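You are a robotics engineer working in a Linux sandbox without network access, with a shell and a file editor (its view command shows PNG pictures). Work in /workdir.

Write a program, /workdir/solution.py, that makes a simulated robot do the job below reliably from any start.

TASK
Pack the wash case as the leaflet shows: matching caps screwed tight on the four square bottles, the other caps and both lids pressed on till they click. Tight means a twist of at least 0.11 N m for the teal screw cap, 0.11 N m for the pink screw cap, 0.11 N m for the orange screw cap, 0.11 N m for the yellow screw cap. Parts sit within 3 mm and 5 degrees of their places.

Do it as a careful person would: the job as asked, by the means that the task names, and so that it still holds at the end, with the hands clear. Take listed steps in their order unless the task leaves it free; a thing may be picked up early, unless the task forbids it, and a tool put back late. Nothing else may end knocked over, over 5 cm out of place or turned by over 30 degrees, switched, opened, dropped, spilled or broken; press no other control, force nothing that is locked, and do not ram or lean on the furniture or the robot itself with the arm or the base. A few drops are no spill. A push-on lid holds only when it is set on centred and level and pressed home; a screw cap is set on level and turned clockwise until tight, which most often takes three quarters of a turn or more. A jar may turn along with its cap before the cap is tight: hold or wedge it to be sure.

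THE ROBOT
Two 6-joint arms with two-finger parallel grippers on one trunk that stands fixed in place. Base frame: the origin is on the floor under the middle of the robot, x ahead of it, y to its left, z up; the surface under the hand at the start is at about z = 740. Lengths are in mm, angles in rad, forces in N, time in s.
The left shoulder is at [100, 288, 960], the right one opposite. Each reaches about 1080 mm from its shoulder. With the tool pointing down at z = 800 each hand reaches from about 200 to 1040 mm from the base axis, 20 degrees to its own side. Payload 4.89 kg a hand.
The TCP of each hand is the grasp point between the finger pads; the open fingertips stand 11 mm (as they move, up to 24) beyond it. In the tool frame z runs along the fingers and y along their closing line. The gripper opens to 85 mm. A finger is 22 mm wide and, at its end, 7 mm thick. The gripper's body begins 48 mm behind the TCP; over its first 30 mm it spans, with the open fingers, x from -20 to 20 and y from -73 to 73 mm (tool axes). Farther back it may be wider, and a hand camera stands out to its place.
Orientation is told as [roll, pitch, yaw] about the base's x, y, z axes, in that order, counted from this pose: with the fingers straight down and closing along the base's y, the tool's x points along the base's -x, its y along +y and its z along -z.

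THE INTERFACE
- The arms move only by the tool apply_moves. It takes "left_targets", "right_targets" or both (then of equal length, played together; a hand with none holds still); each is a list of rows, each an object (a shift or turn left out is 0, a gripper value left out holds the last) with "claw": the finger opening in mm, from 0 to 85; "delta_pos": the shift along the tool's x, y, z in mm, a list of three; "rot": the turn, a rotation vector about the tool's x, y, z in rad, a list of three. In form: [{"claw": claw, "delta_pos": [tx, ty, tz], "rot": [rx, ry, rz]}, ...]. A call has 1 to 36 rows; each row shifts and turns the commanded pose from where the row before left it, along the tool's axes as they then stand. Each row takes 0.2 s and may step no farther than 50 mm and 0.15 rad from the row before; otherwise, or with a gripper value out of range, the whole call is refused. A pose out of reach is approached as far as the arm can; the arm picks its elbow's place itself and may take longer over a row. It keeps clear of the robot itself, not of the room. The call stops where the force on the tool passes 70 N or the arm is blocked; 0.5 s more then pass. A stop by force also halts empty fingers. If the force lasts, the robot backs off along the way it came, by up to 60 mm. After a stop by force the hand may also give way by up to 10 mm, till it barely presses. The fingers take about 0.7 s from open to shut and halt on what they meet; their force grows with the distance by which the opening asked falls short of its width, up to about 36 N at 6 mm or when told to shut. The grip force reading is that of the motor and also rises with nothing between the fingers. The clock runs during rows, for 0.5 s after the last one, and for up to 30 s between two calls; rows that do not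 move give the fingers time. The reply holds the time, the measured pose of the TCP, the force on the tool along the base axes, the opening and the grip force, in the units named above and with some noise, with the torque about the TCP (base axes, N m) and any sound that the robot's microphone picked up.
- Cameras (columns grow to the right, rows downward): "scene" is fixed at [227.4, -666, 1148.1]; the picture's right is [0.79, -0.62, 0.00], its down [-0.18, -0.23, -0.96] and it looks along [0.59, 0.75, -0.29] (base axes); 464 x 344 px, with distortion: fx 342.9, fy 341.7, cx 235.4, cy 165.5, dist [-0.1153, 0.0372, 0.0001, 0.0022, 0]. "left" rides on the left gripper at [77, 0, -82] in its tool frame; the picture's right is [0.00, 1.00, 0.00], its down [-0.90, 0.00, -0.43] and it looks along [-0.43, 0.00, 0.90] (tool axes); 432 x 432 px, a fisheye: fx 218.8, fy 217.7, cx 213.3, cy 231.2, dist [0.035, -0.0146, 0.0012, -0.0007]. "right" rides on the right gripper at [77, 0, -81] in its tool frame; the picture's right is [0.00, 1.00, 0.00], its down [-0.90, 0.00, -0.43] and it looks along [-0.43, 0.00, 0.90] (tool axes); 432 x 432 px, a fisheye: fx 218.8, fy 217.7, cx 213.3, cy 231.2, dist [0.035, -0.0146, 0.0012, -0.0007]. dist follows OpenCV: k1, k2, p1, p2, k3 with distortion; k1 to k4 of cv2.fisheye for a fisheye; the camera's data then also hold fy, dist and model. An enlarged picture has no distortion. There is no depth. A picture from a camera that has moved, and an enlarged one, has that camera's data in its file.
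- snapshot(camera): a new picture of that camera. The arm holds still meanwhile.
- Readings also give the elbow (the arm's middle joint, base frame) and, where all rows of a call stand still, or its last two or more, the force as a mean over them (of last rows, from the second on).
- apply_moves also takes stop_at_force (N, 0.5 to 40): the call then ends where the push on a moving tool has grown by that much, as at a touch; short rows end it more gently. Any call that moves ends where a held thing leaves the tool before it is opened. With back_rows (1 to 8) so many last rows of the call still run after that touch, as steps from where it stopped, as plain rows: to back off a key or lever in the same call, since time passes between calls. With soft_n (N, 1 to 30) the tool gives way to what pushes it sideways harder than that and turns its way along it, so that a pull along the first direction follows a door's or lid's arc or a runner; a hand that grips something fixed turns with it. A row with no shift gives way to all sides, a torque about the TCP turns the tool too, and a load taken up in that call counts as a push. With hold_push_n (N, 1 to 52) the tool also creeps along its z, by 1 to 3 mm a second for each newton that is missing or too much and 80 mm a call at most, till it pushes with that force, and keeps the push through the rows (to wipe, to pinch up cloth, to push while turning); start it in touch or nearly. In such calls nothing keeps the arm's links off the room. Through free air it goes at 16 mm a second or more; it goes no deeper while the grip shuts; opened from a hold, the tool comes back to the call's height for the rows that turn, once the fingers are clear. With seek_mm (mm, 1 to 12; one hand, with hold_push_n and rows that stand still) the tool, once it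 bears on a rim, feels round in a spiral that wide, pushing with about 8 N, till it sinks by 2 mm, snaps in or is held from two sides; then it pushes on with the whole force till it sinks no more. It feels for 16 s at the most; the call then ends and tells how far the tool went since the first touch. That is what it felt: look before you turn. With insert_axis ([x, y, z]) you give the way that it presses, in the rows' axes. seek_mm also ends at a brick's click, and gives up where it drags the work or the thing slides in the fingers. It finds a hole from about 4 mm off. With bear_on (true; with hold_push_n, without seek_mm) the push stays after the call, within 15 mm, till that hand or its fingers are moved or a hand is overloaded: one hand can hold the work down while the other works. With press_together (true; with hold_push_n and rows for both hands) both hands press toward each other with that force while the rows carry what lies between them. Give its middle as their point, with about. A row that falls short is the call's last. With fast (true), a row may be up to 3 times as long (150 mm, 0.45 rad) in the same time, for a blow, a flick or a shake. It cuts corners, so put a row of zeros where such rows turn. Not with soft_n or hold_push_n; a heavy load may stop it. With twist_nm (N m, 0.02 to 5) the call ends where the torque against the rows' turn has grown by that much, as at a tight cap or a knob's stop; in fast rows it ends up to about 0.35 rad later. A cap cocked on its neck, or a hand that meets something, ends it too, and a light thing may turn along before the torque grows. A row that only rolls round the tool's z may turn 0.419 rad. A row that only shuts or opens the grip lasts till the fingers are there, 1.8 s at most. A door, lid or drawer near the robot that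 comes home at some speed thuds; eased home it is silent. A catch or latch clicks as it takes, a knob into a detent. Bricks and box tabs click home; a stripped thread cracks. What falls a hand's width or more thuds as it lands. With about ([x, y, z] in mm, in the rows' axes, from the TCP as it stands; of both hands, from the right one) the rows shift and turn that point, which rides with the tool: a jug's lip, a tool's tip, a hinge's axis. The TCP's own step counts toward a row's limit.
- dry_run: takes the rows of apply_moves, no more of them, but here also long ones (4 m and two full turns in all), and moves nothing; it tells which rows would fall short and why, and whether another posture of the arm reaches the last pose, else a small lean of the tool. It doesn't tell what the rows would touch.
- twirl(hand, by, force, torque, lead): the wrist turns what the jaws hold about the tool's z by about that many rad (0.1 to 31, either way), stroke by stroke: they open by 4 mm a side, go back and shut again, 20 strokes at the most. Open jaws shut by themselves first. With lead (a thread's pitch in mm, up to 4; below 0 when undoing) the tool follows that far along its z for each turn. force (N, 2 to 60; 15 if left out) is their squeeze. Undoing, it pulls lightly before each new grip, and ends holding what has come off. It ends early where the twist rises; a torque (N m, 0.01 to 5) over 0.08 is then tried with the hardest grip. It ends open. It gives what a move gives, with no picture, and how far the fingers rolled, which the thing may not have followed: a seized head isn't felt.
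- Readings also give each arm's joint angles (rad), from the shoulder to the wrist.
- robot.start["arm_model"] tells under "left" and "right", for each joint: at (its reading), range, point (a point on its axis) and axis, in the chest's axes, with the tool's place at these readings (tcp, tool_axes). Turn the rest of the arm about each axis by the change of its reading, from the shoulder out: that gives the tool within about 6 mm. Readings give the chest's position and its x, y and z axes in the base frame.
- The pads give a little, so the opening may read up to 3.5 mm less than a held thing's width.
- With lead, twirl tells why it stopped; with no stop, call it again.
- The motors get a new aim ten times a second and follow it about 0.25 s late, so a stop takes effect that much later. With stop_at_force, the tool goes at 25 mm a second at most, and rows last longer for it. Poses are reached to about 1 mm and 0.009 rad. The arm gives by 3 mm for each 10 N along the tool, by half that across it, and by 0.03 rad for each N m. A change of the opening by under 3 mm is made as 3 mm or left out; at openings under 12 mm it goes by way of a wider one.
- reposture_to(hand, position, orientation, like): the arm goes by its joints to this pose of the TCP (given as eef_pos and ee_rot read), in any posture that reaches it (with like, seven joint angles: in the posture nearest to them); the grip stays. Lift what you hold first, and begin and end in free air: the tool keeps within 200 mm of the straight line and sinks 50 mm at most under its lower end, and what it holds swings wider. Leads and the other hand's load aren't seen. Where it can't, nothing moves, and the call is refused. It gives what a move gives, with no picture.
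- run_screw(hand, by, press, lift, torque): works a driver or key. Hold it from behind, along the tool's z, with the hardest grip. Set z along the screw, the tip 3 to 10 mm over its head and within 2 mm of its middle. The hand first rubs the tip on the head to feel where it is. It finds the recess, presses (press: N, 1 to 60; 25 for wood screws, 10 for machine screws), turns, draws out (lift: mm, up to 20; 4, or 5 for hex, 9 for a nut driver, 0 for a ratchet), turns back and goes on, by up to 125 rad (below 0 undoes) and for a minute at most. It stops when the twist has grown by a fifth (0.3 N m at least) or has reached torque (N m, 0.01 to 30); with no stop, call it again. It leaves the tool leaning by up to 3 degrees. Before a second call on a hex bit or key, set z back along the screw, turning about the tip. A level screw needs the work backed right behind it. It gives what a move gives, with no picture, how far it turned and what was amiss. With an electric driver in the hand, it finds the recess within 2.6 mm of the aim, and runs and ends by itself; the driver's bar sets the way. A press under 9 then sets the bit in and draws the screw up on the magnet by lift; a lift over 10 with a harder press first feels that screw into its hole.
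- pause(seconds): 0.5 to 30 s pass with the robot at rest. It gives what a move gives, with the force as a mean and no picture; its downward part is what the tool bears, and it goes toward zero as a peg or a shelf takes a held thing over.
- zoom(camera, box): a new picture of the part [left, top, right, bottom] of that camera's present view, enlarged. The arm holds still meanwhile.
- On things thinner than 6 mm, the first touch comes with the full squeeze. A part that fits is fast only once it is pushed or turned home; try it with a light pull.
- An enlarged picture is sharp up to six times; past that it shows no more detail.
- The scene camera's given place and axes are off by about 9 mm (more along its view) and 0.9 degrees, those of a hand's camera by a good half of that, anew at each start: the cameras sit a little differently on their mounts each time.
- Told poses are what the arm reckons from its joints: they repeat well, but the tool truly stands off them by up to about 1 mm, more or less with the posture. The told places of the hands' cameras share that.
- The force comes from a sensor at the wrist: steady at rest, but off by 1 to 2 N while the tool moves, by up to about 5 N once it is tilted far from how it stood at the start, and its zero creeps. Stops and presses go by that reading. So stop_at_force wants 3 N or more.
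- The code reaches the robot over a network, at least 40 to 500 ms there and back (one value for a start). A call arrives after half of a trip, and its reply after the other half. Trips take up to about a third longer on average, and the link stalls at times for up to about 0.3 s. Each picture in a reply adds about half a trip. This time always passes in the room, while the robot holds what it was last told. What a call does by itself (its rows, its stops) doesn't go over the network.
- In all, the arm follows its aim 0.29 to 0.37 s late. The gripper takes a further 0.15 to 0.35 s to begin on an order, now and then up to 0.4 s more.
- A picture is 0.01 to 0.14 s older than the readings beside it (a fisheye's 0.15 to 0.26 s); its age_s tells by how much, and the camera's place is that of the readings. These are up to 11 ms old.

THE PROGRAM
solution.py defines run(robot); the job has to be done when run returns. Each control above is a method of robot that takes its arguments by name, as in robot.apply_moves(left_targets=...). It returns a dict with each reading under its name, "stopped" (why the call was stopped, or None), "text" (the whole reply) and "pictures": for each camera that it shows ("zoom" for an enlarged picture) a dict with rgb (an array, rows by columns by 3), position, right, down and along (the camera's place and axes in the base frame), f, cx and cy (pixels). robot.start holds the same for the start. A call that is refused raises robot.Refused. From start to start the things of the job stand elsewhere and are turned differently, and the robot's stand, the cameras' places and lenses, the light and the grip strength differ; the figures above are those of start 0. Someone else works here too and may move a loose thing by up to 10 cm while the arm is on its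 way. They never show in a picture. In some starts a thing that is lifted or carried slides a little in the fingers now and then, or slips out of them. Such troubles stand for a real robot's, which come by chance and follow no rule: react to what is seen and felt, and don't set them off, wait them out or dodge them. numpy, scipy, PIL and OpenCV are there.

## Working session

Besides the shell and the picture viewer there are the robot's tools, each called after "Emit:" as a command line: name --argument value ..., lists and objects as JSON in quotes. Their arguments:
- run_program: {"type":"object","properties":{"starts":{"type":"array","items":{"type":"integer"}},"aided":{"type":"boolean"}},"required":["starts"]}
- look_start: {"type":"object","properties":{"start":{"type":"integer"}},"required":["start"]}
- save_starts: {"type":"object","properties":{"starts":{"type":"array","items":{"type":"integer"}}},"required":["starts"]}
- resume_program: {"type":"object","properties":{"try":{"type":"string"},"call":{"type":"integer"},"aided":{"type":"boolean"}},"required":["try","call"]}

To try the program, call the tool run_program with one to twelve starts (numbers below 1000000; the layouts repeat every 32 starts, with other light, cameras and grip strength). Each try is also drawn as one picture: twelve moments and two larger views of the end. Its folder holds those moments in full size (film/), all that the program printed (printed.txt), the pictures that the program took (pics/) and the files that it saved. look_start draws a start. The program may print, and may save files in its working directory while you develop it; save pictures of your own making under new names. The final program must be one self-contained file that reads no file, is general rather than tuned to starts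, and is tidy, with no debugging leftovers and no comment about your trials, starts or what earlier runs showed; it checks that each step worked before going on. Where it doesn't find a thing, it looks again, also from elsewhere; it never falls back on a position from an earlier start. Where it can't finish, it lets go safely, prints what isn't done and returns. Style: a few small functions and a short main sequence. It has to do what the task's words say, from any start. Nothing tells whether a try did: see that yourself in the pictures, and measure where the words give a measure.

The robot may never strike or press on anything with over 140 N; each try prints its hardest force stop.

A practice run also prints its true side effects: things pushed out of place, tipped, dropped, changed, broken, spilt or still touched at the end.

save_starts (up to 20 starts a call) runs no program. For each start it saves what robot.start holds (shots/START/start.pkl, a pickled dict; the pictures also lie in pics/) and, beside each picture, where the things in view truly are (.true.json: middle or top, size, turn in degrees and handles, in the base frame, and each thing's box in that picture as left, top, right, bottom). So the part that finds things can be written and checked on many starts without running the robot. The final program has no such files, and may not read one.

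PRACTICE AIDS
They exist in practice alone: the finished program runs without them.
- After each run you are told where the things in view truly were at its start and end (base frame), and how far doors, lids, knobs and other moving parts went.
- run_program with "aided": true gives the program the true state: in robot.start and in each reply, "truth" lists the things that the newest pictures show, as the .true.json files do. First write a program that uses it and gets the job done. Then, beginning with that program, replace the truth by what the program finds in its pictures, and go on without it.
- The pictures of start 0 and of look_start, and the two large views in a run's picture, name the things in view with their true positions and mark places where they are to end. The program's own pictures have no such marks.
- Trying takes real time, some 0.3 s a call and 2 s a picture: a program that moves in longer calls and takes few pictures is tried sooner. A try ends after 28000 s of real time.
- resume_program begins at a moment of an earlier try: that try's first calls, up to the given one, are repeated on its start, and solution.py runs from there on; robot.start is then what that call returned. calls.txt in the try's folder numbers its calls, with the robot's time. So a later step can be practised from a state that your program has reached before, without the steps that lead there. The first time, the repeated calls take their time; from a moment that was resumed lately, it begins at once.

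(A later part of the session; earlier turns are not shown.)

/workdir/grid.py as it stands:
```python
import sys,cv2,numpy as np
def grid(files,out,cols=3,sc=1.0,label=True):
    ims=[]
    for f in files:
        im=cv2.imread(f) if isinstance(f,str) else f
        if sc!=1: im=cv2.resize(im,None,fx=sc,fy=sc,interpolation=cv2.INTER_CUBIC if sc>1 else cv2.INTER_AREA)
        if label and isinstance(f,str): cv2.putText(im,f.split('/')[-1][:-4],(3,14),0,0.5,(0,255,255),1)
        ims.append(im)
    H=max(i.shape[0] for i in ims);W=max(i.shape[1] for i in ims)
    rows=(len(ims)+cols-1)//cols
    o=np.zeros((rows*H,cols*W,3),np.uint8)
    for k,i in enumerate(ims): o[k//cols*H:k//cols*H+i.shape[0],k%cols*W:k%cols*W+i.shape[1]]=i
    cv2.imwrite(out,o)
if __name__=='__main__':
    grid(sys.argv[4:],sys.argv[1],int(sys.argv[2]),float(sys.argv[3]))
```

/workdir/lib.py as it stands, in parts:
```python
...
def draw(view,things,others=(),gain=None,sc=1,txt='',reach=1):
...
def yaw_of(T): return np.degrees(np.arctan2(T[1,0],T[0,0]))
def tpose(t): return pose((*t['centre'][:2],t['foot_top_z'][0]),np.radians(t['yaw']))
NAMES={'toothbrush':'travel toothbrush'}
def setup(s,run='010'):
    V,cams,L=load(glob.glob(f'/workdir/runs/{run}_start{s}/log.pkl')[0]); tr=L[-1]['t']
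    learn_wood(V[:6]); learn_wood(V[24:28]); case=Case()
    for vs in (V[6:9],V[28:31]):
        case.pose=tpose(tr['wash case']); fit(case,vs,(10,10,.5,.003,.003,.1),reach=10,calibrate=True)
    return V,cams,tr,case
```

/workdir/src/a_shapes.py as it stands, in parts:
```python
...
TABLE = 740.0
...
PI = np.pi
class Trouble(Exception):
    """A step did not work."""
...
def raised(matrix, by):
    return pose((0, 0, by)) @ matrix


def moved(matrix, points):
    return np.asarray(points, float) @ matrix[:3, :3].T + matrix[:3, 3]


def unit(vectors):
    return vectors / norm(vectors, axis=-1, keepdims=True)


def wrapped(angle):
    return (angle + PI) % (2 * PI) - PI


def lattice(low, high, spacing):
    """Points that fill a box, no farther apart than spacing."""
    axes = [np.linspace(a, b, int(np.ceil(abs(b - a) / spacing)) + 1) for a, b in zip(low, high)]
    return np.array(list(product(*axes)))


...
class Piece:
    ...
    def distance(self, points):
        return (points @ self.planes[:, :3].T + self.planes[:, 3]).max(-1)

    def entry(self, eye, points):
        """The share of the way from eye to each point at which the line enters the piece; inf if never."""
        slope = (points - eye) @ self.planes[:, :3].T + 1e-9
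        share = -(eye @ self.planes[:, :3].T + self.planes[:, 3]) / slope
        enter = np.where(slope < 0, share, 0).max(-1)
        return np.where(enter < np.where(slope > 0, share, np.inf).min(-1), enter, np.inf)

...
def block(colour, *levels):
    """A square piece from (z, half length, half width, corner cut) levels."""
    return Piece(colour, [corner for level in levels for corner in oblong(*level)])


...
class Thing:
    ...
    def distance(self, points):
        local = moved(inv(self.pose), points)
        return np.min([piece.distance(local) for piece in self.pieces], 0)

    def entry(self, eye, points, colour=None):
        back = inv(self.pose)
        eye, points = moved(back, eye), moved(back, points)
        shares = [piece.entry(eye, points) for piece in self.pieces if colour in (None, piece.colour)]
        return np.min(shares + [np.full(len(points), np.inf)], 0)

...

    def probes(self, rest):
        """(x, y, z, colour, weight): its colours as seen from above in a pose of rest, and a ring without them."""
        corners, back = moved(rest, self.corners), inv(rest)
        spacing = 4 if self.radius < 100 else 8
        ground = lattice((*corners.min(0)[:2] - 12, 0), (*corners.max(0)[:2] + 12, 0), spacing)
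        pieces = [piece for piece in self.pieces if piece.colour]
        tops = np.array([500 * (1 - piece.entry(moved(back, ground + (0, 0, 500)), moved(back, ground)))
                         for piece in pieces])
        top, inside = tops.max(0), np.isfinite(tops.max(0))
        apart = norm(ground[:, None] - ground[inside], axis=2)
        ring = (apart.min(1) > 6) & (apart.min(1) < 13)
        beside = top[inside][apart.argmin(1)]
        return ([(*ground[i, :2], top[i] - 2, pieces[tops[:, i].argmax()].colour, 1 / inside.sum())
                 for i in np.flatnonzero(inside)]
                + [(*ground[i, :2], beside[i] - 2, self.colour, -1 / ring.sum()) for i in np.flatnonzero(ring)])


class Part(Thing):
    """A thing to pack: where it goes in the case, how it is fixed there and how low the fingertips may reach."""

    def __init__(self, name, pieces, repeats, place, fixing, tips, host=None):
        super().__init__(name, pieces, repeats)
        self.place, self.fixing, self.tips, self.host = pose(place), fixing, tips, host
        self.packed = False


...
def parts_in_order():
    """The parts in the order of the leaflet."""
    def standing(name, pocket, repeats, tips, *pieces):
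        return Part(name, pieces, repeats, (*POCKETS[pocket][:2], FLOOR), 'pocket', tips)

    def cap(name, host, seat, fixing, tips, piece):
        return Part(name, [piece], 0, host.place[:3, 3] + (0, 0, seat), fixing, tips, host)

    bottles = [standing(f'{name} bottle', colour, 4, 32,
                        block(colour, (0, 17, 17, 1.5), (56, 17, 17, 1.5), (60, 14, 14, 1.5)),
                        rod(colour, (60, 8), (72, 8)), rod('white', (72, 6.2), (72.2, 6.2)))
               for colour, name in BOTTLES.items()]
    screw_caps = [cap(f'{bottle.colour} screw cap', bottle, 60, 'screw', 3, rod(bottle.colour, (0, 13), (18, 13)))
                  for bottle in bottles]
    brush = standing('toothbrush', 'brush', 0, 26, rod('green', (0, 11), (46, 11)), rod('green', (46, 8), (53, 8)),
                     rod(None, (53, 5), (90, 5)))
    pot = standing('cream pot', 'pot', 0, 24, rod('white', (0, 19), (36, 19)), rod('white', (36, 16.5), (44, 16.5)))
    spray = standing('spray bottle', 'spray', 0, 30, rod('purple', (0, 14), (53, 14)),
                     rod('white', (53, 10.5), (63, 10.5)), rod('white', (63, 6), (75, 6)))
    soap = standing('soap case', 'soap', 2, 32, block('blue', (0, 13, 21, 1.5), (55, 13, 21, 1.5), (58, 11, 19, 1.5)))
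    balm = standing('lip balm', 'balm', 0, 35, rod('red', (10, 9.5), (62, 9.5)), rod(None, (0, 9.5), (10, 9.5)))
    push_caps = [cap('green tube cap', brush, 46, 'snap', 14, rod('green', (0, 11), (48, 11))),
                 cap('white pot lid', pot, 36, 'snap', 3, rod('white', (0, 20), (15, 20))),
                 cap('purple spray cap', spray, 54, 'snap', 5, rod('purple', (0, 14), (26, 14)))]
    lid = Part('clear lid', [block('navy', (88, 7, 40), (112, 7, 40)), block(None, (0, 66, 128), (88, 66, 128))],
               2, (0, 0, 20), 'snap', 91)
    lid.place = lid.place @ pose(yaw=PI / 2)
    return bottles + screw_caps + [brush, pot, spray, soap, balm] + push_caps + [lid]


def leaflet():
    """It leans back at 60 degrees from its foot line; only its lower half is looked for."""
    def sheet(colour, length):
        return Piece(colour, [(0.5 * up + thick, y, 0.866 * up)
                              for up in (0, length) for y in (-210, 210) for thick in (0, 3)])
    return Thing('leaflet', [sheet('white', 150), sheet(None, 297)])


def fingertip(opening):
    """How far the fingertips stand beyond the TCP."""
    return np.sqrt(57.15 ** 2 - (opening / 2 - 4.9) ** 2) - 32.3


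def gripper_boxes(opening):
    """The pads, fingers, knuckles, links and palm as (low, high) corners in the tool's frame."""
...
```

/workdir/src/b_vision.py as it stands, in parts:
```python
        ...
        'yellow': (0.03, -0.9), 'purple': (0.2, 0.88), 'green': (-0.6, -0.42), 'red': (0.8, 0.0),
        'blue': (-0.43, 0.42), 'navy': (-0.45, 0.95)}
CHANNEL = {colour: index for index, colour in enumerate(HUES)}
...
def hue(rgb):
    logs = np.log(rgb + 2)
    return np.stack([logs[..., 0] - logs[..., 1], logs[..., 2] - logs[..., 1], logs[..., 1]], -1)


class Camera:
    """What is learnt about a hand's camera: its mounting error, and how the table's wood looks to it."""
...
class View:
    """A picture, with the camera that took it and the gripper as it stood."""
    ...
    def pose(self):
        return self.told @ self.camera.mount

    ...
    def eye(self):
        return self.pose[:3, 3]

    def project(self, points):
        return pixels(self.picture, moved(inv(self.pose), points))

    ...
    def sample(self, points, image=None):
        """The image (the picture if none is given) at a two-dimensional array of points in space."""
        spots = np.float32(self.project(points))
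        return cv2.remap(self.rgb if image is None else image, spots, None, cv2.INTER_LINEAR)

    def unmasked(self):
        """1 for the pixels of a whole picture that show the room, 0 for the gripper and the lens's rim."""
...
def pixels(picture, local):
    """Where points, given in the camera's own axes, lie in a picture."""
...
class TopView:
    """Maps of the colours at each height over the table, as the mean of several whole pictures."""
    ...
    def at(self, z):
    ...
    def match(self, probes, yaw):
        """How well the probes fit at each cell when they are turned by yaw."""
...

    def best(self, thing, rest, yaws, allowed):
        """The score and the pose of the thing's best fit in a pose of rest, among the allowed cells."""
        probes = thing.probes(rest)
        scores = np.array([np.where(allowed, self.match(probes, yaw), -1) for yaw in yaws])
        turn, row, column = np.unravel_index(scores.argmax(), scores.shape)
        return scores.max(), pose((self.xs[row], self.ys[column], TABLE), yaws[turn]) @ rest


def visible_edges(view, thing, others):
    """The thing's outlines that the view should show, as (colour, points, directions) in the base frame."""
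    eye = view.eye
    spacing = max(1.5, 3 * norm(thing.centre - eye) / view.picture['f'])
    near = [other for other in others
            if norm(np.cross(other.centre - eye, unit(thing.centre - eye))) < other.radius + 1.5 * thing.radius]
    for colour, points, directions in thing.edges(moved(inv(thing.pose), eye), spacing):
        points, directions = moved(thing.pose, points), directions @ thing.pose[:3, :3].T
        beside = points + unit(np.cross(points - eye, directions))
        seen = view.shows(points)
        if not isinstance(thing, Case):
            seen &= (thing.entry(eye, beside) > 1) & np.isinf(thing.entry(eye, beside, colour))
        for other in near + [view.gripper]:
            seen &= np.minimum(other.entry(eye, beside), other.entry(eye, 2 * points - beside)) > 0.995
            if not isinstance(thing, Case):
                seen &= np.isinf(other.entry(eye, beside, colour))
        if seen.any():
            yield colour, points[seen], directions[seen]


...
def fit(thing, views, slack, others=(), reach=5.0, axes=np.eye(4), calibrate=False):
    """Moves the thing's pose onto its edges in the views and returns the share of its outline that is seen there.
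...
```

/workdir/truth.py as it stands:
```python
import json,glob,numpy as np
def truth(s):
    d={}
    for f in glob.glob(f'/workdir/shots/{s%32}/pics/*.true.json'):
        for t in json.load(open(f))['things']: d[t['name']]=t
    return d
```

View /workdir/v/b.png

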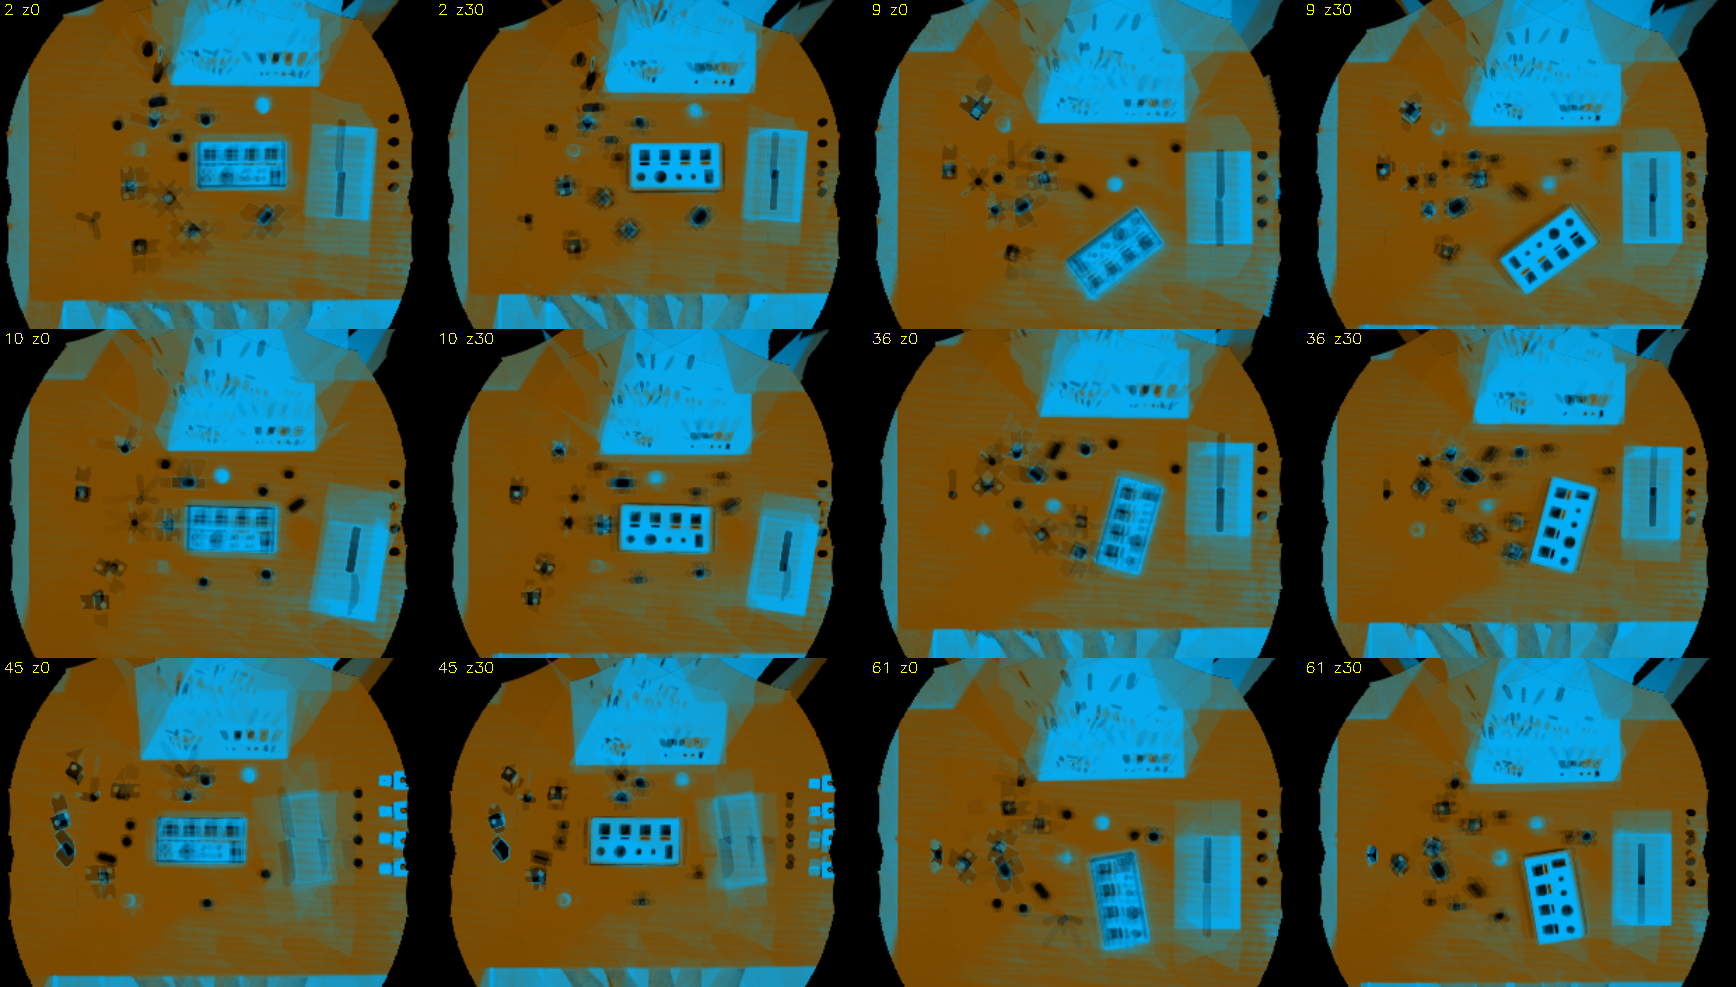

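View /workdir/v/a.png

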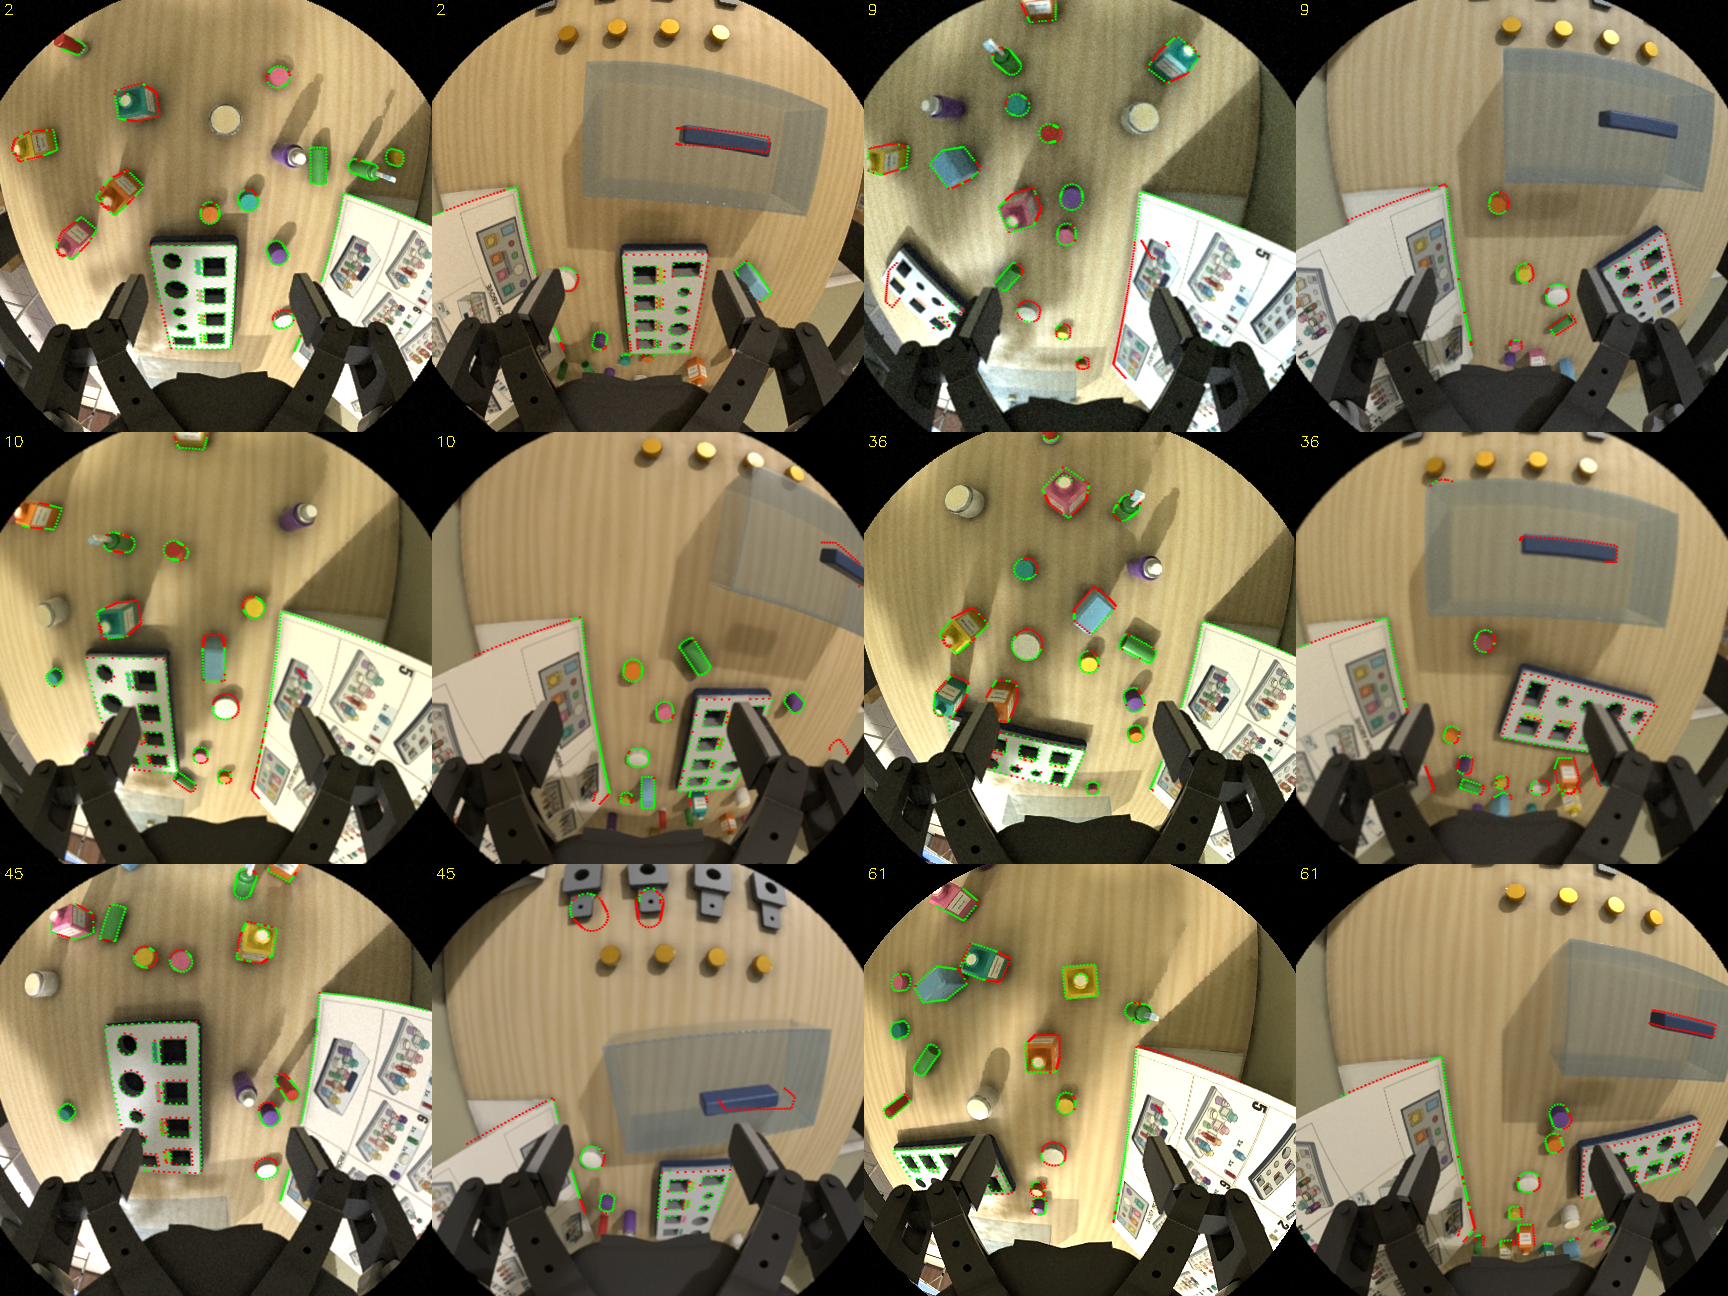

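```bash
cd /workdir && cat > t6.py <<'E'
from lib import *
ims=[]
for s in (2,9,10,36,45,61):
    V,cams,tr,case=setup(s)
    xs,ys=np.arange(480,880,2.),np.arange(500,830,1.)
    P=np.stack(np.broadcast_arrays(xs[:,None],ys,740.),-1)
    for v in V[:2]:
        im=v.sample(P); ok=v.sample(P,v.unmasked())>.99
        ims.append(np.clip(im[:,:,::-1]*ok[...,None]*130/np.exp(v.camera.wood[2]),0,255).astype(np.uint8))
    h=np.vstack([np.where((v.sample(P,v.unmasked())>.99)[...,None],hue(v.sample(P)),np.nan) for v in V[:2]])
    g=np.nanmedian(h[:,8:]-h[:,:-8],0); e=np.nan_to_num(norm(g*(1,1,.4),axis=1))
    pk=[i for i in range(1,len(e)-1) if e[i]>e[i-1] and e[i]>=e[i+1] and e[i]>.04]
    print(s,[(int(ys[i]+4),np.round(g[i],2).tolist()) for i in pk])
grid(ims,'v/a.png',4)
E
python3 t6.py 2>&1 | grep -v -i warn
```

```text
  g=np.nanmedian(h[:,8:]-h[:,:-8],0); e=np.nan_to_num(norm(g*(1,1,.4),axis=1))
2 [(584, [-0.0, -0.15000000596046448, -1.159999966621399]), (594, [-0.07000000029802322, 0.20000000298023224, 1.2300000190734863])]
9 [(582, [-0.029999999329447746, -0.14000000059604645, -1.190000057220459]), (591, [-0.03999999910593033, 0.2199999988079071, 1.190000057220459])]
10 [(584, [0.009999999776482582, -0.18000000715255737, -1.090000033378601]), (593, [-0.07999999821186066, 0.25, 1.100000023841858])]
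36 [(582, [-0.0, -0.25999999046325684, -1.2699999809265137]), (591, [-0.07000000029802322, 0.28999999165534973, 1.2699999809265137])]
45 []
61 [(580, [0.03999999910593033, -0.38999998569488525, -1.3300000429153442]), (590, [-0.07999999821186066, 0.30000001192092896, 1.2799999713897705])]
```

View /workdir/v/a.png

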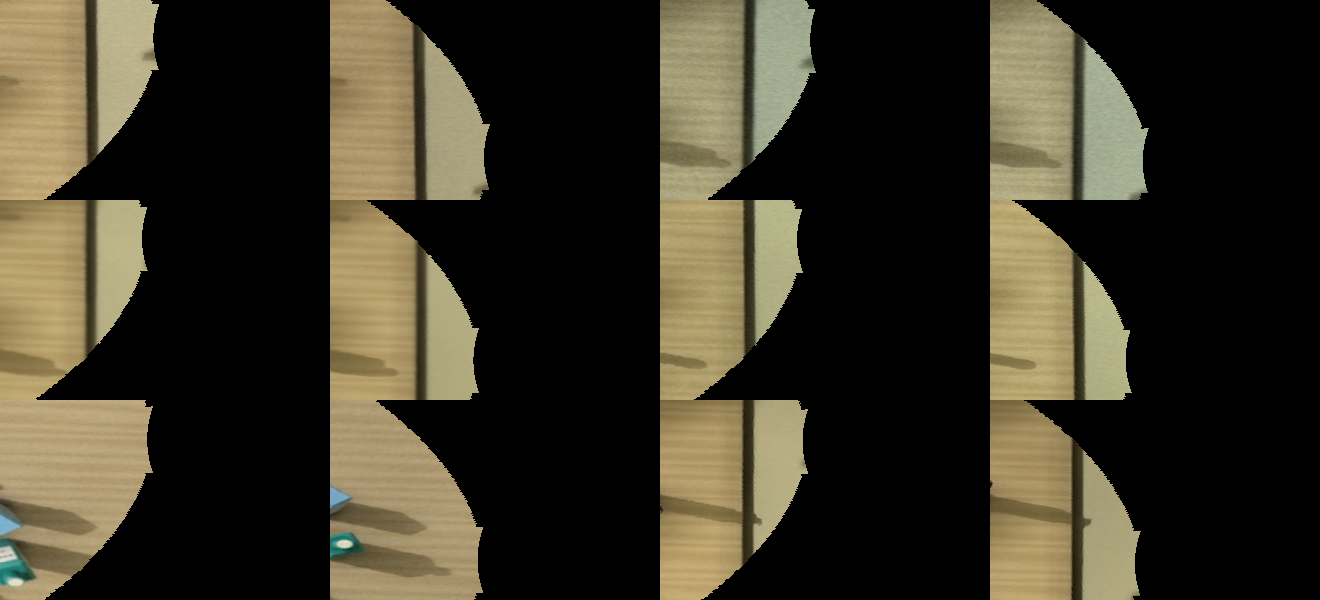

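```bash
cd /workdir && python3 - <<'E'
import re
p='src/a_shapes.py'; s=open(p).read()
a=s.index('    def probes(self, rest):\n        """(x, y, z'); b=s.index('class Part(Thing)')
s=s[:a]+'''    def probes(self, rest):
        """(x, y, z, colour, weight): its colours from above in a pose of rest, and a ring that lacks them."""
        corners, back = moved(rest, self.corners), inv(rest)
        ground = lattice((*corners.min(0)[:2] - 12, 0), (*corners.max(0)[:2] + 12, 0), 4 if self.radius < 200 else 8)
        pieces = [piece for piece in self.pieces if piece.colour]
        tops = np.array([500 * (1 - piece.entry(moved(back, ground + (0, 0, 500)), moved(back, ground)))
                         for piece in pieces])
        inside = np.flatnonzero(np.isfinite(tops.max(0)))
        apart = norm(ground[:, None] - ground[inside], axis=2)
        ring = np.flatnonzero((apart.min(1) > 6) & (apart.min(1) < 13))
        low = moved(rest, self.pieces[0].corners)[:, 2].min() + 8
        probes = []
        for cells, models, weight in (inside, inside, 0.5), (ring, inside[apart[ring].argmin(1)], -0.5):
            for (x, y, _), top in zip(ground[cells], tops[:, models].T):
                probes += [(x, y, top.max() - 2, pieces[top.argmax()].colour, weight / len(cells)),
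                           (x, y, top.max() - 2 if self.radius > 200 else low, self.colour, weight / len(cells))]
        return probes


'''+s[b:]
s=s.replace("block('navy',","block('blue',")
open(p,'w').write(s)
p='src/b_vision.py'; s=open(p).read()
s=s.replace("'blue': (-0.43, 0.42), 'navy': (-0.45, 0.95)}","'blue': (-0.38, 0.46)}")
a=s.index('    def best(self'); b=s.index('def visible_edges')
s=s[:a]+'''    def candidates(self, thing, rest, yaws, allowed):
        """The scores and poses of the thing's best fits in a pose of rest among the allowed cells, best first."""
        probes = thing.probes(rest)
        scores = np.array([np.where(allowed, self.match(probes, yaw), -1) for yaw in yaws])
        while scores.max() > 0.1:
            turn, row, column = np.unravel_index(scores.argmax(), scores.shape)
            yield scores.max(), pose((self.xs[row], self.ys[column], TABLE), yaws[turn]) @ rest
            scores[:, max(row - 6, 0):row + 7, max(column - 6, 0):column + 7] = -1

    def footprint(self, things, margin):
        """The cells that lie under the things or within margin of them."""
        cells = np.zeros((len(self.xs), len(self.ys)), np.uint8)
        for thing in things:
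            spots = (moved(thing.pose, thing.corners)[:, 1::-1] - (self.ys[0], self.xs[0])) / self.CELL
            cv2.fillConvexPoly(cells, cv2.convexHull(np.int32(spots.round())), 1)
        return cv2.distanceTransform(1 - cells, cv2.DIST_L2, 3) * self.CELL <= margin

    def tabletop(self):
        """The cells that have wood around them."""
        return cv2.GaussianBlur(self.at(0)[..., CHANNEL['wood']], (0, 0), 7) > 0.2


def table_edge(views):
    """The y of the table's left edge, or None if the pictures show none; and how far they show the table."""
    ys = np.arange(540, 820)
    points = np.stack(np.broadcast_arrays(np.arange(480, 880, 4)[:, None], ys, TABLE), -1)
    seen = np.vstack([view.sample(points, view.unmasked()) > 0.99 for view in views])
    hues = np.ma.array(np.vstack([hue(view.sample(points)) for view in views]), mask=~np.dstack([seen] * 3))
    shown = seen[:, 8:].sum(0) > 25
    change = norm(np.ma.median(hues[:, 8:] - hues[:, :-8], 0).filled(0) * (1, 1, 0.4), axis=1) * shown
    return (ys[np.argmax(change > 0.12) + 8] if change.max() > 0.12 else None), ys[shown.sum()]


'''+s[b:]
open(p,'w').write(s)
E
cat > src/c_plan.py <<'E'


# ---------------------------------------------------------------- reach and clearance

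DOWN = np.diag([-1.0, 1, -1, 1])  # the tool's axes at zero roll, pitch and yaw
SAFE = TABLE + 120  # nothing but the leaflet stands as high
SIDES = {'left': 1, 'right': -1}
MOST_TILT = 0.92


def posture(side, tools):
    """For poses of a tool: the arm's heading, its stretch, its last joint's angle and points along its wrist."""
    sign, fingers, back = SIDES[side], tools[:, :3, 2], -tools[:, :3, 0]
    shoulder, wrist = np.array([60, 420 * sign, 960]), tools[:, :3, 3] - 242 * fingers
    x, y, _ = (wrist - shoulder).T
    heading = np.arctan2(y, x) + sign * np.arcsin(134 / np.maximum(np.hypot(x, y), 134))
    across = np.c_[-np.sin(heading), np.cos(heading), 0 * heading]
    link = unit(np.cross(fingers, across))
    bend = wrist - 100 * link + 127 * sign * across
    roll = np.arctan2((np.cross(back, link) * fingers).sum(1), (link * back).sum(1))
    points = ([wrist + way * fingers for way in (-20, 30, 75, 120)] + [wrist - 55 * link]
              + [bend - way * sign * across for way in (-30, 20, 70, 127)]
              + [bend + way * unit(shoulder - bend) for way in (60, 120, 180)])
    return heading, norm(bend - shoulder, axis=1), roll, np.stack(points, 1)


@lru_cache(None)
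def hand_spheres(opening):
    """Centres and radii, in the tool's frame, that cover the gripper, its camera and the box behind it."""
    points = np.vstack([lattice(low, high, 11 if index < 4 else 20)
                        for index, (low, high) in enumerate(gripper_boxes(opening))])
    balls = np.array([(81, 0, -99, 22), (52, 0, -116, 10), (-42, 0, -101, 28), (0, 0, -88, 18)])
    return np.vstack([points, balls[:, :3]]), np.r_[np.zeros(len(points)), balls[:, 3]]


def hand_points(tools, opening):
    return tools[:, None, :3, 3] + hand_spheres(round(opening))[0] @ tools[:, :3, :3].transpose(0, 2, 1)


def clearance(points, radii, things):
    """The least gap, up to 20, between each row of spheres and the things."""
    radii = np.broadcast_to(radii, points.shape[:2])
    gaps = np.full(radii.shape, 20.0)
    for thing in things:
        near = norm(points - thing.centre, axis=-1) < thing.radius + radii + 20
        gaps[near] = np.minimum(gaps[near], thing.distance(points[near]) - radii[near])
    return gaps.min(1)


def effort(side, tools, opening, things, ground=(), least=2.0):
    """How awkward each pose of the tool is: inf if it is out of reach or nearer than least to the things.

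    The hand may come as near as it likes to what is given as ground.
    """
    _, stretch, roll, wrist = posture(side, tools)
    cost = np.maximum(stretch - 740, 0) / 30 + 0.2 * abs(roll) + 4 * np.arccos(np.minimum(-tools[:, 2, 2], 1))
    able = (stretch < 808) & (stretch > 260) & (abs(roll) < 2.9) & (SIDES[side] * tools[:, 1, 3] > -260)
    if able.any():
        points = np.hstack([hand_points(tools[able], opening), wrist[able]])
        radii = np.r_[hand_spheres(round(opening))[1], np.full(wrist.shape[1], 42)]
        gap = clearance(points, radii, things)
        cost[able] += (20 - gap) ** 2 / 60
        able[able] = (gap >= least) & (clearance(points, radii, ground) > 0.5)
    return np.where(able, cost, np.inf)


def coordinates(side, tool):
    """x, y, z, yaw, pitch and roll of a tool, with the yaw on the side that the arm's last joint allows."""
    roll, pitch, yaw = Rotation.from_matrix((tool @ DOWN)[:3, :3]).as_euler('xyz')
    heading = posture(side, tool[None])[0][0]
    return np.r_[tool[:3, 3], heading + wrapped(yaw - heading), pitch, roll]


def between(side, start, goal, shift=45, turn=0.13):
    """Poses of a tool from start to goal, in steps no longer than shift and turn."""
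    start, goal = coordinates(side, start), coordinates(side, goal)
    way = goal - start
    steps = max(norm(way[:3]) / shift, (norm(way[3:5]) + abs(way[5])) / turn, 1)
    return np.array([pose(point[:3], *point[3:]) @ DOWN for point in np.linspace(start, goal, int(np.ceil(steps)) + 1)])


def at_height(tool, z):
    return raised(tool, z - tool[2, 3])


def overhead(tool, load=None):
    """The pose above a tool's at which its fingers, and the points of its load, pass over all on the table."""
    lowest = moved(tool, [(11, 0, 24), (-11, 0, 24)] if load is None else load)[:, 2].min()
    return raised(tool, max(SAFE - lowest, 25))


def route(side, start, goal, opening, things, load=None):
    """Waypoints from start to goal: up, across, and down; as low and as direct as the things allow."""
    def clear(a, b):
        tools = between(side, a, b, 15, 0.1)
        carried = load is None or min(clearance(np.array([moved(tool, load) for tool in tools]), 0, things)) > 5
        return carried and np.isfinite(effort(side, tools, opening, things, least=3)).all()

    for lift, nearer in product((0, 15, 35, 60, 100), (0, 100, 250)):
        height = max(start[2, 3], goal[2, 3]) + lift
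        way = [at_height(start, height), at_height(goal, height)]
        if nearer:
            way.insert(1, pose((-nearer, 0, 0)) @ between(side, *way, 1e3, 1e3)[0])
            middle = (coordinates(side, way[0]) + coordinates(side, way[2])) / 2 - (nearer, 0, 0, 0, 0, 0)
            way[1] = pose(middle[:3], *middle[3:]) @ DOWN
        if all(clear(a, b) for a, b in zip(way, way[1:])):
            return way + [goal]
    raise Trouble('there is no clear way for the arm')


# ---------------------------------------------------------------- choosing grips

def resting(part, up):
    """The part's pose at rest on z = 0 with its middle over the origin and its own direction up pointing up."""
    rest = np.eye(4)
    rest[:3, :3] = Rotation.align_vectors([(0, 0, 1)], [up])[0].as_matrix()
    return pose((*-moved(rest, part.middle)[:2], -moved(rest, part.corners)[:, 2].min())) @ rest


def width(part, grip):
    return np.ptp(part.pieces[0].corners @ grip[:3, 1])


def grips(part):
    """(grip, up): the tool's poses in the part's frame, with the part's direction that is to end pointing up."""
    now, body = part.pose[2, :3], part.pieces[0].corners
    level = np.arctan2(now[1], now[0]) if abs(now[2]) < 0.95 and not part.repeats else 0
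    for yaw, pitch in product(np.arange(0, 2 * PI, PI / 2 if part.repeats else PI / 12), np.arange(-12, 12) * PI / 12):
        grip = pose((body.min(0) + body.max(0)) / 2, level + yaw, pitch) @ DOWN
        fingers, closing = grip[:3, 2], grip[:3, 1]
        if -fingers @ now < np.cos(MOST_TILT) or abs(closing @ now) > 0.2 or width(part, grip) > 60:
            continue
        aside = np.cross(closing, (0, 0, 1))
        up = np.array([0, 0, 1.0]) if now[2] > -0.7 else -aside * np.sign(aside @ fingers + 1e-6)
        if -fingers @ up < np.cos(MOST_TILT):
            continue
        grip = grip @ pose((0, 0, 10 - fingertip(width(part, grip))))
        for direction, spare in (now, 2), (up, part.tips if up[2] > 0.9 else 2):
            tips = moved(grip, [(x, 0, fingertip(width(part, grip))) for x in (-11, 11)]) @ direction
            grip[:3, 3] += direction * max((part.corners @ direction).min() + spare - tips.min(), 0)
        yield grip, up


def reaching(side, tools, opening, things, ground, loads):
    """The effort of going down to each pose of the tool from above."""
    above = np.array([overhead(tool, load) for tool, load in zip(tools, loads)])
    cost = effort(side, tools, opening, things, ground)
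    for stage in (tools + above) / 2, above:
        able = np.isfinite(cost)
        cost[able] = np.maximum(cost[able], effort(side, stage[able], opening, things, ground))
    return np.where(tools[:, 2, 0] > -0.35, cost, np.inf)  # the camera must not hang under the hand


def pick_options(part, things, ground):
    """(effort, side, grip, up) for each way to take the part, the easiest first."""
    choices, options = list(grips(part)), []
    for side, across in product(SIDES, {round(width(part, grip)) for grip, _ in choices}):
        chosen = [(grip, up) for grip, up in choices if round(width(part, grip)) == across]
        tools = np.array([part.pose @ grip for grip, _ in chosen])
        costs = reaching(side, tools, across + 9, things, ground, [None] * len(tools))
        options += [(cost, side, *choice) for cost, choice in zip(costs, chosen) if np.isfinite(cost)]
    return sorted(options, key=lambda option: option[0])


def best_transfer(part, options, targets, things, ground):
    """(effort, side, grip, target) for the easiest pair of a pick and a set-down; targets(up) lists the latter."""
    best, tried = (np.inf,), set()
    for cost, side, grip, up in options:
        kind = side, round(width(part, grip)), *np.round([grip[:3, 0] @ up, grip[:3, 2] @ up], 1)
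        if cost < best[0] and kind not in tried:
            tried.add(kind)
            poses = np.array(targets(up))
            load = moved(inv(grip), part.corners)
            costs = cost + reaching(side, poses @ grip, width(part, grip) + 8, things, ground, [load] * len(poses))
            if costs.min() < best[0]:
                best = costs.min(), side, grip, poses[costs.argmin()]
    return best
E
python3 - <<'E'
p='/workdir/src/c_plan.py'; s=open(p).read()
s=s.replace("            way.insert(1, pose((-nearer, 0, 0)) @ between(side, *way, 1e3, 1e3)[0])\n            middle = (coordinates(side, way[0]) + coordinates(side, way[2])) / 2 - (nearer, 0, 0, 0, 0, 0)\n            way[1] = pose(middle[:3], *middle[3:]) @ DOWN\n","            middle = (coordinates(side, way[0]) + coordinates(side, way[1])) / 2 - (nearer, 0, 0, 0, 0, 0)\n            way.insert(1, pose(middle[:3], *middle[3:]) @ DOWN)\n")
open(p,'w').write(s)
E
cat > src/d_arm.py <<'E'


# ---------------------------------------------------------------- the arms

class Arm:
    """One arm with its latest readings, its camera and the part that it holds."""

    def __init__(self, robot, side):
        self.robot, self.side, self.camera = robot, side, Camera()
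        self.load, self.grip = None, None  # the grip is the tool's pose in the frame of the load
        self.read(robot.start)
        self.lens = robot.start['pictures'][side]
        self.lens_pose = inv(self.pose) @ self.view(self.lens).told
        self.rest = pose((400, 430 if side == 'left' else -500, 1050)) @ DOWN

    def read(self, reply):
        self.pose = pose(reply[f'{self.side}_eef_pos'], *reply[f'{self.side}_ee_rot'][::-1]) @ DOWN
        self.opening, self.text = reply[f'{self.side}_width'], reply['text']
        self.force, self.moment = (np.array(reply[f'{self.side}_{name}']) for name in ('contact_force', 'moment'))
        if self.load:
            self.load.pose = self.pose @ inv(self.grip)
        return reply['stopped']

    def carried(self):
        """Points of the load in the tool's frame."""
        return self.load and moved(inv(self.grip), lattice(self.load.corners.min(0), self.load.corners.max(0), 20))

    def play(self, rows, **options):
        """Runs rows and returns why they were stopped, if they were."""
        for first in range(0, len(rows), 36):
            stopped = self.read(self.robot.apply_moves(**{f'{self.side}_targets': rows[first:first + 36]}, **options))
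            if stopped and 'left the tool' in stopped:
                self.load = None
                raise Trouble('the part slipped out of the fingers')
            if stopped:
                return stopped
        return None

    def rows(self, *waypoints, shift=45, opening=None):
        """Rows through the waypoints that come to rest at each."""
        rows = []
        for start, goal in zip((self.pose, *waypoints), waypoints):
            tools = between(self.side, start, goal, shift)
            if np.abs(start - goal).max() > 1e-6:
                rows += [{'delta_pos': step[:3, 3].tolist(), 'rot': Rotation.from_matrix(step[:3, :3]).as_rotvec().tolist()}
                         for step in inv(tools[:-1]) @ tools[1:]] + [{}, {}]
        return [row if opening is None else {**row, 'claw': float(min(opening, 85))} for row in rows]

    def move(self, *waypoints, **options):
        """Moves through free air."""
        stopped = self.play(self.rows(*waypoints, **options))
        if stopped or norm(self.pose[:3, 3] - waypoints[-1][:3, 3]) > 15:
            raise Trouble(f'the {self.side} arm did not get there: {stopped or "out of reach"}')

    def feel(self, goal, force=6, shift=5):
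        """Moves slowly and tells whether something was touched."""
        return bool(self.play(self.rows(goal, shift=shift), stop_at_force=force))

    def claw(self, opening):
        self.play([{'claw': float(min(opening, 85))}])

    def view(self, picture):
        return View(picture, self.camera, self.pose, self.opening)

    def snapshot(self):
        reply = self.robot.snapshot(camera=self.side)
        self.read(reply)
        return self.view(reply['pictures'][self.side])

    def zoom(self, points):
        """An enlarged picture of the points, as far as the camera shows them."""
        size = len(self.lens['rgb'])
        spots = pixels(self.lens, moved(inv(self.pose @ self.lens_pose @ self.camera.mount), points)).clip(0, size)
        half = np.clip(np.ptp(spots, axis=0).max() / 2 + 10, 36, 140)
        middle = np.clip((spots.min(0) + spots.max(0)) / 2, half, size - half)
        reply = self.robot.zoom(camera=self.side, box=[int(edge) for edge in np.r_[middle - half, middle + half]])
        self.read(reply)
        return self.view(reply['pictures']['zoom'])
E
cat > t4.py <<'E'
from lib import *
ims=[]
for s in (2,9,10,36,45,61):
    V,cams,tr,case=setup(s); t0=time.time()
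    S=V[:6]+V[24:28]; top=TopView(S); parts=parts_in_order(); leaf=leaflet(); known=[case]
    G=top.ground(0)
    sc,leaf.pose=next(top.candidates(leaf,np.eye(4),[-.1,0,.1],(G[...,0]>800)&(G[...,1]>-250)))
    q=fit(leaf,S,(10,10,.1,.001,.001,.1),reach=12); known.append(leaf)
    print(s,'leaflet %.2f q %.2f'%(sc,q),leaf.pose[:2,3],yaw_of(leaf.pose),table_edge(S[:2]))
    order=[parts[-1]]+[p for p in parts if p.fixing=='pocket']+[p for p in parts[:-1] if p.fixing!='pocket']
    for p in order:
        rest=np.eye(4); yaws=np.arange(0,2*PI/p.repeats,PI/12) if p.repeats else [0]
        if 'tube' in p.name: rest=resting(p,(1,0,0)); yaws=np.arange(12)*PI/12
        ok=~top.footprint(known,6)&(G[...,1]>-460)&(top.tabletop()|(p is parts[-1])); o=[]
        for _,(sc,p.pose) in zip(range(3),top.candidates(p,rest,yaws,ok)):
            q=fit(p,S,(5,5,.1,.001,.001,.3),known,reach=6); o.append((sc,q,p.pose))
        sc,q,p.pose=max(o,key=lambda c:c[0]+c[1])
        known.append(p); t=tr.get(NAMES.get(p.name,p.name))
        e=(p.pose[:2,3]-t['centre'][:2], round((yaw_of(p.pose)-t['yaw']+45)%90-45,1) if p.repeats else '') if t else (p.centre,yaw_of(p.pose))
        print('   %-20s'%p.name,' | '.join('%.2f %.2f'%c[:2] for c in o),*e) if p.colour in('white','purple','green','blue') or max(abs(e[0]))>3 else 0
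    print(time.time()-t0)
    ims+=[draw(S[i],known,known,txt=str(s),reach=3) for i in (2,7)]
grid(ims,'v/a.png',4)
E
python3 t4.py
```

```text
2 leaflet 0.46 q 0.82 [993.802 -23.391] -0.5990604386185546 (np.int64(585), np.int64(648))
   clear lid            0.81 0.84 | 0.51 0.64 | 0.51 0.47 [ 725.831 -293.915  796.002] 85.74801314043133
   toothbrush           0.71 0.96 | 0.24 0.34 | 0.23 0.37 [0.753 2.12 ] 
   cream pot            0.42 0.42 | 0.28 0.18 | 0.27 0.33 [ 124.444 -349.954] 
   spray bottle         0.62 0.69 | 0.36 0.51 | 0.28 0.03 [-0.37   2.578] 
   soap case            0.63 0.75 | 0.11 0.19 | 0.11 0.00 [-0.398  1.145] -1.9
   yellow screw cap     0.90 0.62 | 0.86 0.65 | 0.83 0.55 [-255.127 -694.278] 
   green tube cap       0.68 0.93 | 0.51 0.18 | 0.26 0.39 [939.296 227.624 750.999] 102.4882784154398
   white pot lid        0.39 0.03 | 0.35 0.00 | 0.33 0.15 [ -81.555 -307.   ] 
   purple spray cap     0.74 0.95 [0.062 1.825] 
14.63973879814148
9 leaflet 0.38 q 0.57 [887.884 -18.385] -0.0233912303867763 (np.int64(583), np.int64(646))
   clear lid            0.73 0.58 | 0.51 0.34 | 0.50 0.33 [ 673.138 -316.322  796.   ] 90.0852612935394
   toothbrush           0.63 0.92 | 0.36 0.40 | 0.14 0.33 [-1.247 -0.536] 
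   cream pot            0.45 0.27 | 0.29 0.34 | 0.28 0.08 [-163.397 -317.711] 
   spray bottle         0.52 0.56 | 0.42 0.41 | 0.29 0.00 [-2.182 -0.94 ] 
   soap case            0.66 0.68 | 0.10 0.00 [-0.218 -1.292] 4.5
   green tube cap       0.80 0.78 | 0.29 0.08 | 0.23 0.02 [690.105  54.979 750.985] -143.25387581938583
   white pot lid        0.36 0.48 | 0.33 0.17 | 0.30 0.00 [  73.591 -370.24 ] 
   purple spray cap     0.75 0.81 | 0.12 0.00 [-1.553 -2.032] 
14.533526182174683
10 leaflet 0.42 q 0.62 [889.696 -12.205] -0.23247315047252756 (np.int64(585), np.int64(637))
   clear lid            0.80 0.94 | 0.54 0.48 | 0.45 0.46 [ 588.85  -314.907  796.   ] 81.63421759041742
   toothbrush           0.61 0.74 | 0.36 0.40 | 0.15 0.43 [0.39  1.198] 
   cream pot            0.52 0.42 | 0.24 0.06 | 0.24 0.07 [ 256.346 -167.213] 
   spray bottle         0.45 0.43 | 0.42 0.48 | 0.32 0.00 [ 2.014 -0.322] 
   soap case            0.73 0.78 | 0.22 0.34 | 0.21 0.32 [0.914 0.661] 2.5
   green tube cap       0.78 0.91 | 0.26 0.07 | 0.21 0.08 [ 734.255 -168.684  750.995] -53.57560846135155
   white pot lid        0.26 0.06 | 0.23 0.00 | 0.23 0.01 [-391.885 -415.879] 
   purple spray cap     0.76 0.86 | 0.15 0.00 [-0.122  0.469] 
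14.203871726989746
36 leaflet 0.43 q 0.77 [985.991 -26.647] -0.7552363274117486 (np.int64(583), np.int64(631))
   clear lid            0.79 0.95 | 0.55 0.57 | 0.47 0.55 [ 750.883 -316.7    796.   ] 88.26662323601109
   toothbrush           0.61 0.84 | 0.32 0.33 | 0.24 0.33 [0.734 1.421] 
   cream pot            0.39 0.31 | 0.27 0.30 | 0.25 0.12 [  66.804 -202.   ] 
   spray bottle         0.55 0.50 | 0.38 0.39 | 0.27 0.03 [ 2.124 -0.196] 
   soap case            0.65 0.72 | 0.18 0.17 [0.818 0.751] 0.6
   yellow screw cap     0.89 0.62 | 0.89 0.59 | 0.82 0.41 [  78.548 -564.119] 
   green tube cap       0.75 0.84 | 0.28 0.02 | 0.22 0.34 [885.918 142.264 750.998] 147.25859214894479
   white pot lid        0.39 0.01 | 0.39 0.00 | 0.34 0.33 [-365.761  320.866] 
   purple spray cap     0.75 0.78 [1.817 0.306] 
15.28428316116333
45 leaflet 0.39 q 0.69 [948.215  64.825] 0.2795368706368434 (None, np.int64(642))
   clear lid            0.60 0.60 | 0.39 0.28 | 0.36 0.24 [ 708.965 -193.819  796.   ] 98.01219398659602
   toothbrush           0.65 0.84 | 0.33 0.32 | 0.33 0.34 [-1.301  0.471] 
   cream pot            0.49 0.42 | 0.44 0.34 | 0.44 0.38 [ 251.692 -731.042] 
   spray bottle         0.57 0.65 | 0.39 0.51 | 0.33 0.11 [-0.502  0.071] 
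   soap case            0.66 0.76 | 0.25 0.21 | 0.17 0.17 [-1.795 -0.062] -4.0
   green tube cap       0.84 0.95 | 0.28 0.35 | 0.27 0.06 [665.826 372.563 750.994] -53.50635551086133
   white pot lid        0.73 0.66 | 0.60 0.34 | 0.57 0.33 [-1.073  0.976] 
   purple spray cap     0.75 0.88 [-0.945  0.098] 
15.162495374679565
61 leaflet 0.39 q 0.58 [891.411 -16.363] 1.218023098701884 (np.int64(582), np.int64(638))
   clear lid            0.80 0.75 | 0.56 0.49 | 0.52 0.55 [ 622.569 -294.027  796.003] 90.00912181226957
   toothbrush           0.68 0.88 | 0.38 0.39 | 0.23 0.30 [ 0.136 -2.535] 
   cream pot            0.49 0.35 | 0.40 0.46 | 0.27 0.10 [ 0.364 -1.417] 
   spray bottle         0.66 0.59 | 0.36 0.39 | 0.32 0.00 [ 0.087 -1.181] 
   soap case            0.68 0.85 | 0.11 0.20 | 0.11 0.00 [-0.583 -1.317] 0.2
   green tube cap       0.81 0.93 | 0.32 0.09 | 0.21 0.23 [572.902 181.164 750.995] 45.300929012889284
   white pot lid        0.73 0.55 | 0.32 0.00 | 0.31 0.00 [-0.62  -0.848] 
   purple spray cap     0.73 0.80 | 0.15 0.00 [-0.879 -0.69 ] 
15.27649712562561
```

```bash
cd /workdir && cat > t7.py <<'E'
from lib import *
ims=[]
for nm in ('cream pot','white pot lid'):
  for s in (2,9,10,36,45,61):
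    V,cams,tr,case=setup(s); P={NAMES.get(p.name,p.name):p for p in parts_in_order()}
    v=[v for v in V if v and v.tag==nm][0]; p=P[nm]; p.pose=tpose(tr[nm])
    q=fit(p,[v],(3,3,.1,.001,.001,.001),reach=4); c=v.project(p.centre).astype(int).clip(108,324)
    im=draw(v,[p],sc=1)[c[1]-108:c[1]+108,c[0]-108:c[0]+108]; im=cv2.resize(im,None,fx=1.3,fy=1.3); cv2.putText(im,'%d q%.2f'%(s,q),(3,14),0,.5,(0,255,255)); ims.append(im)
grid(ims,'v/a.png',6)
E
python3 t7.py
```

```text
(no output)
```

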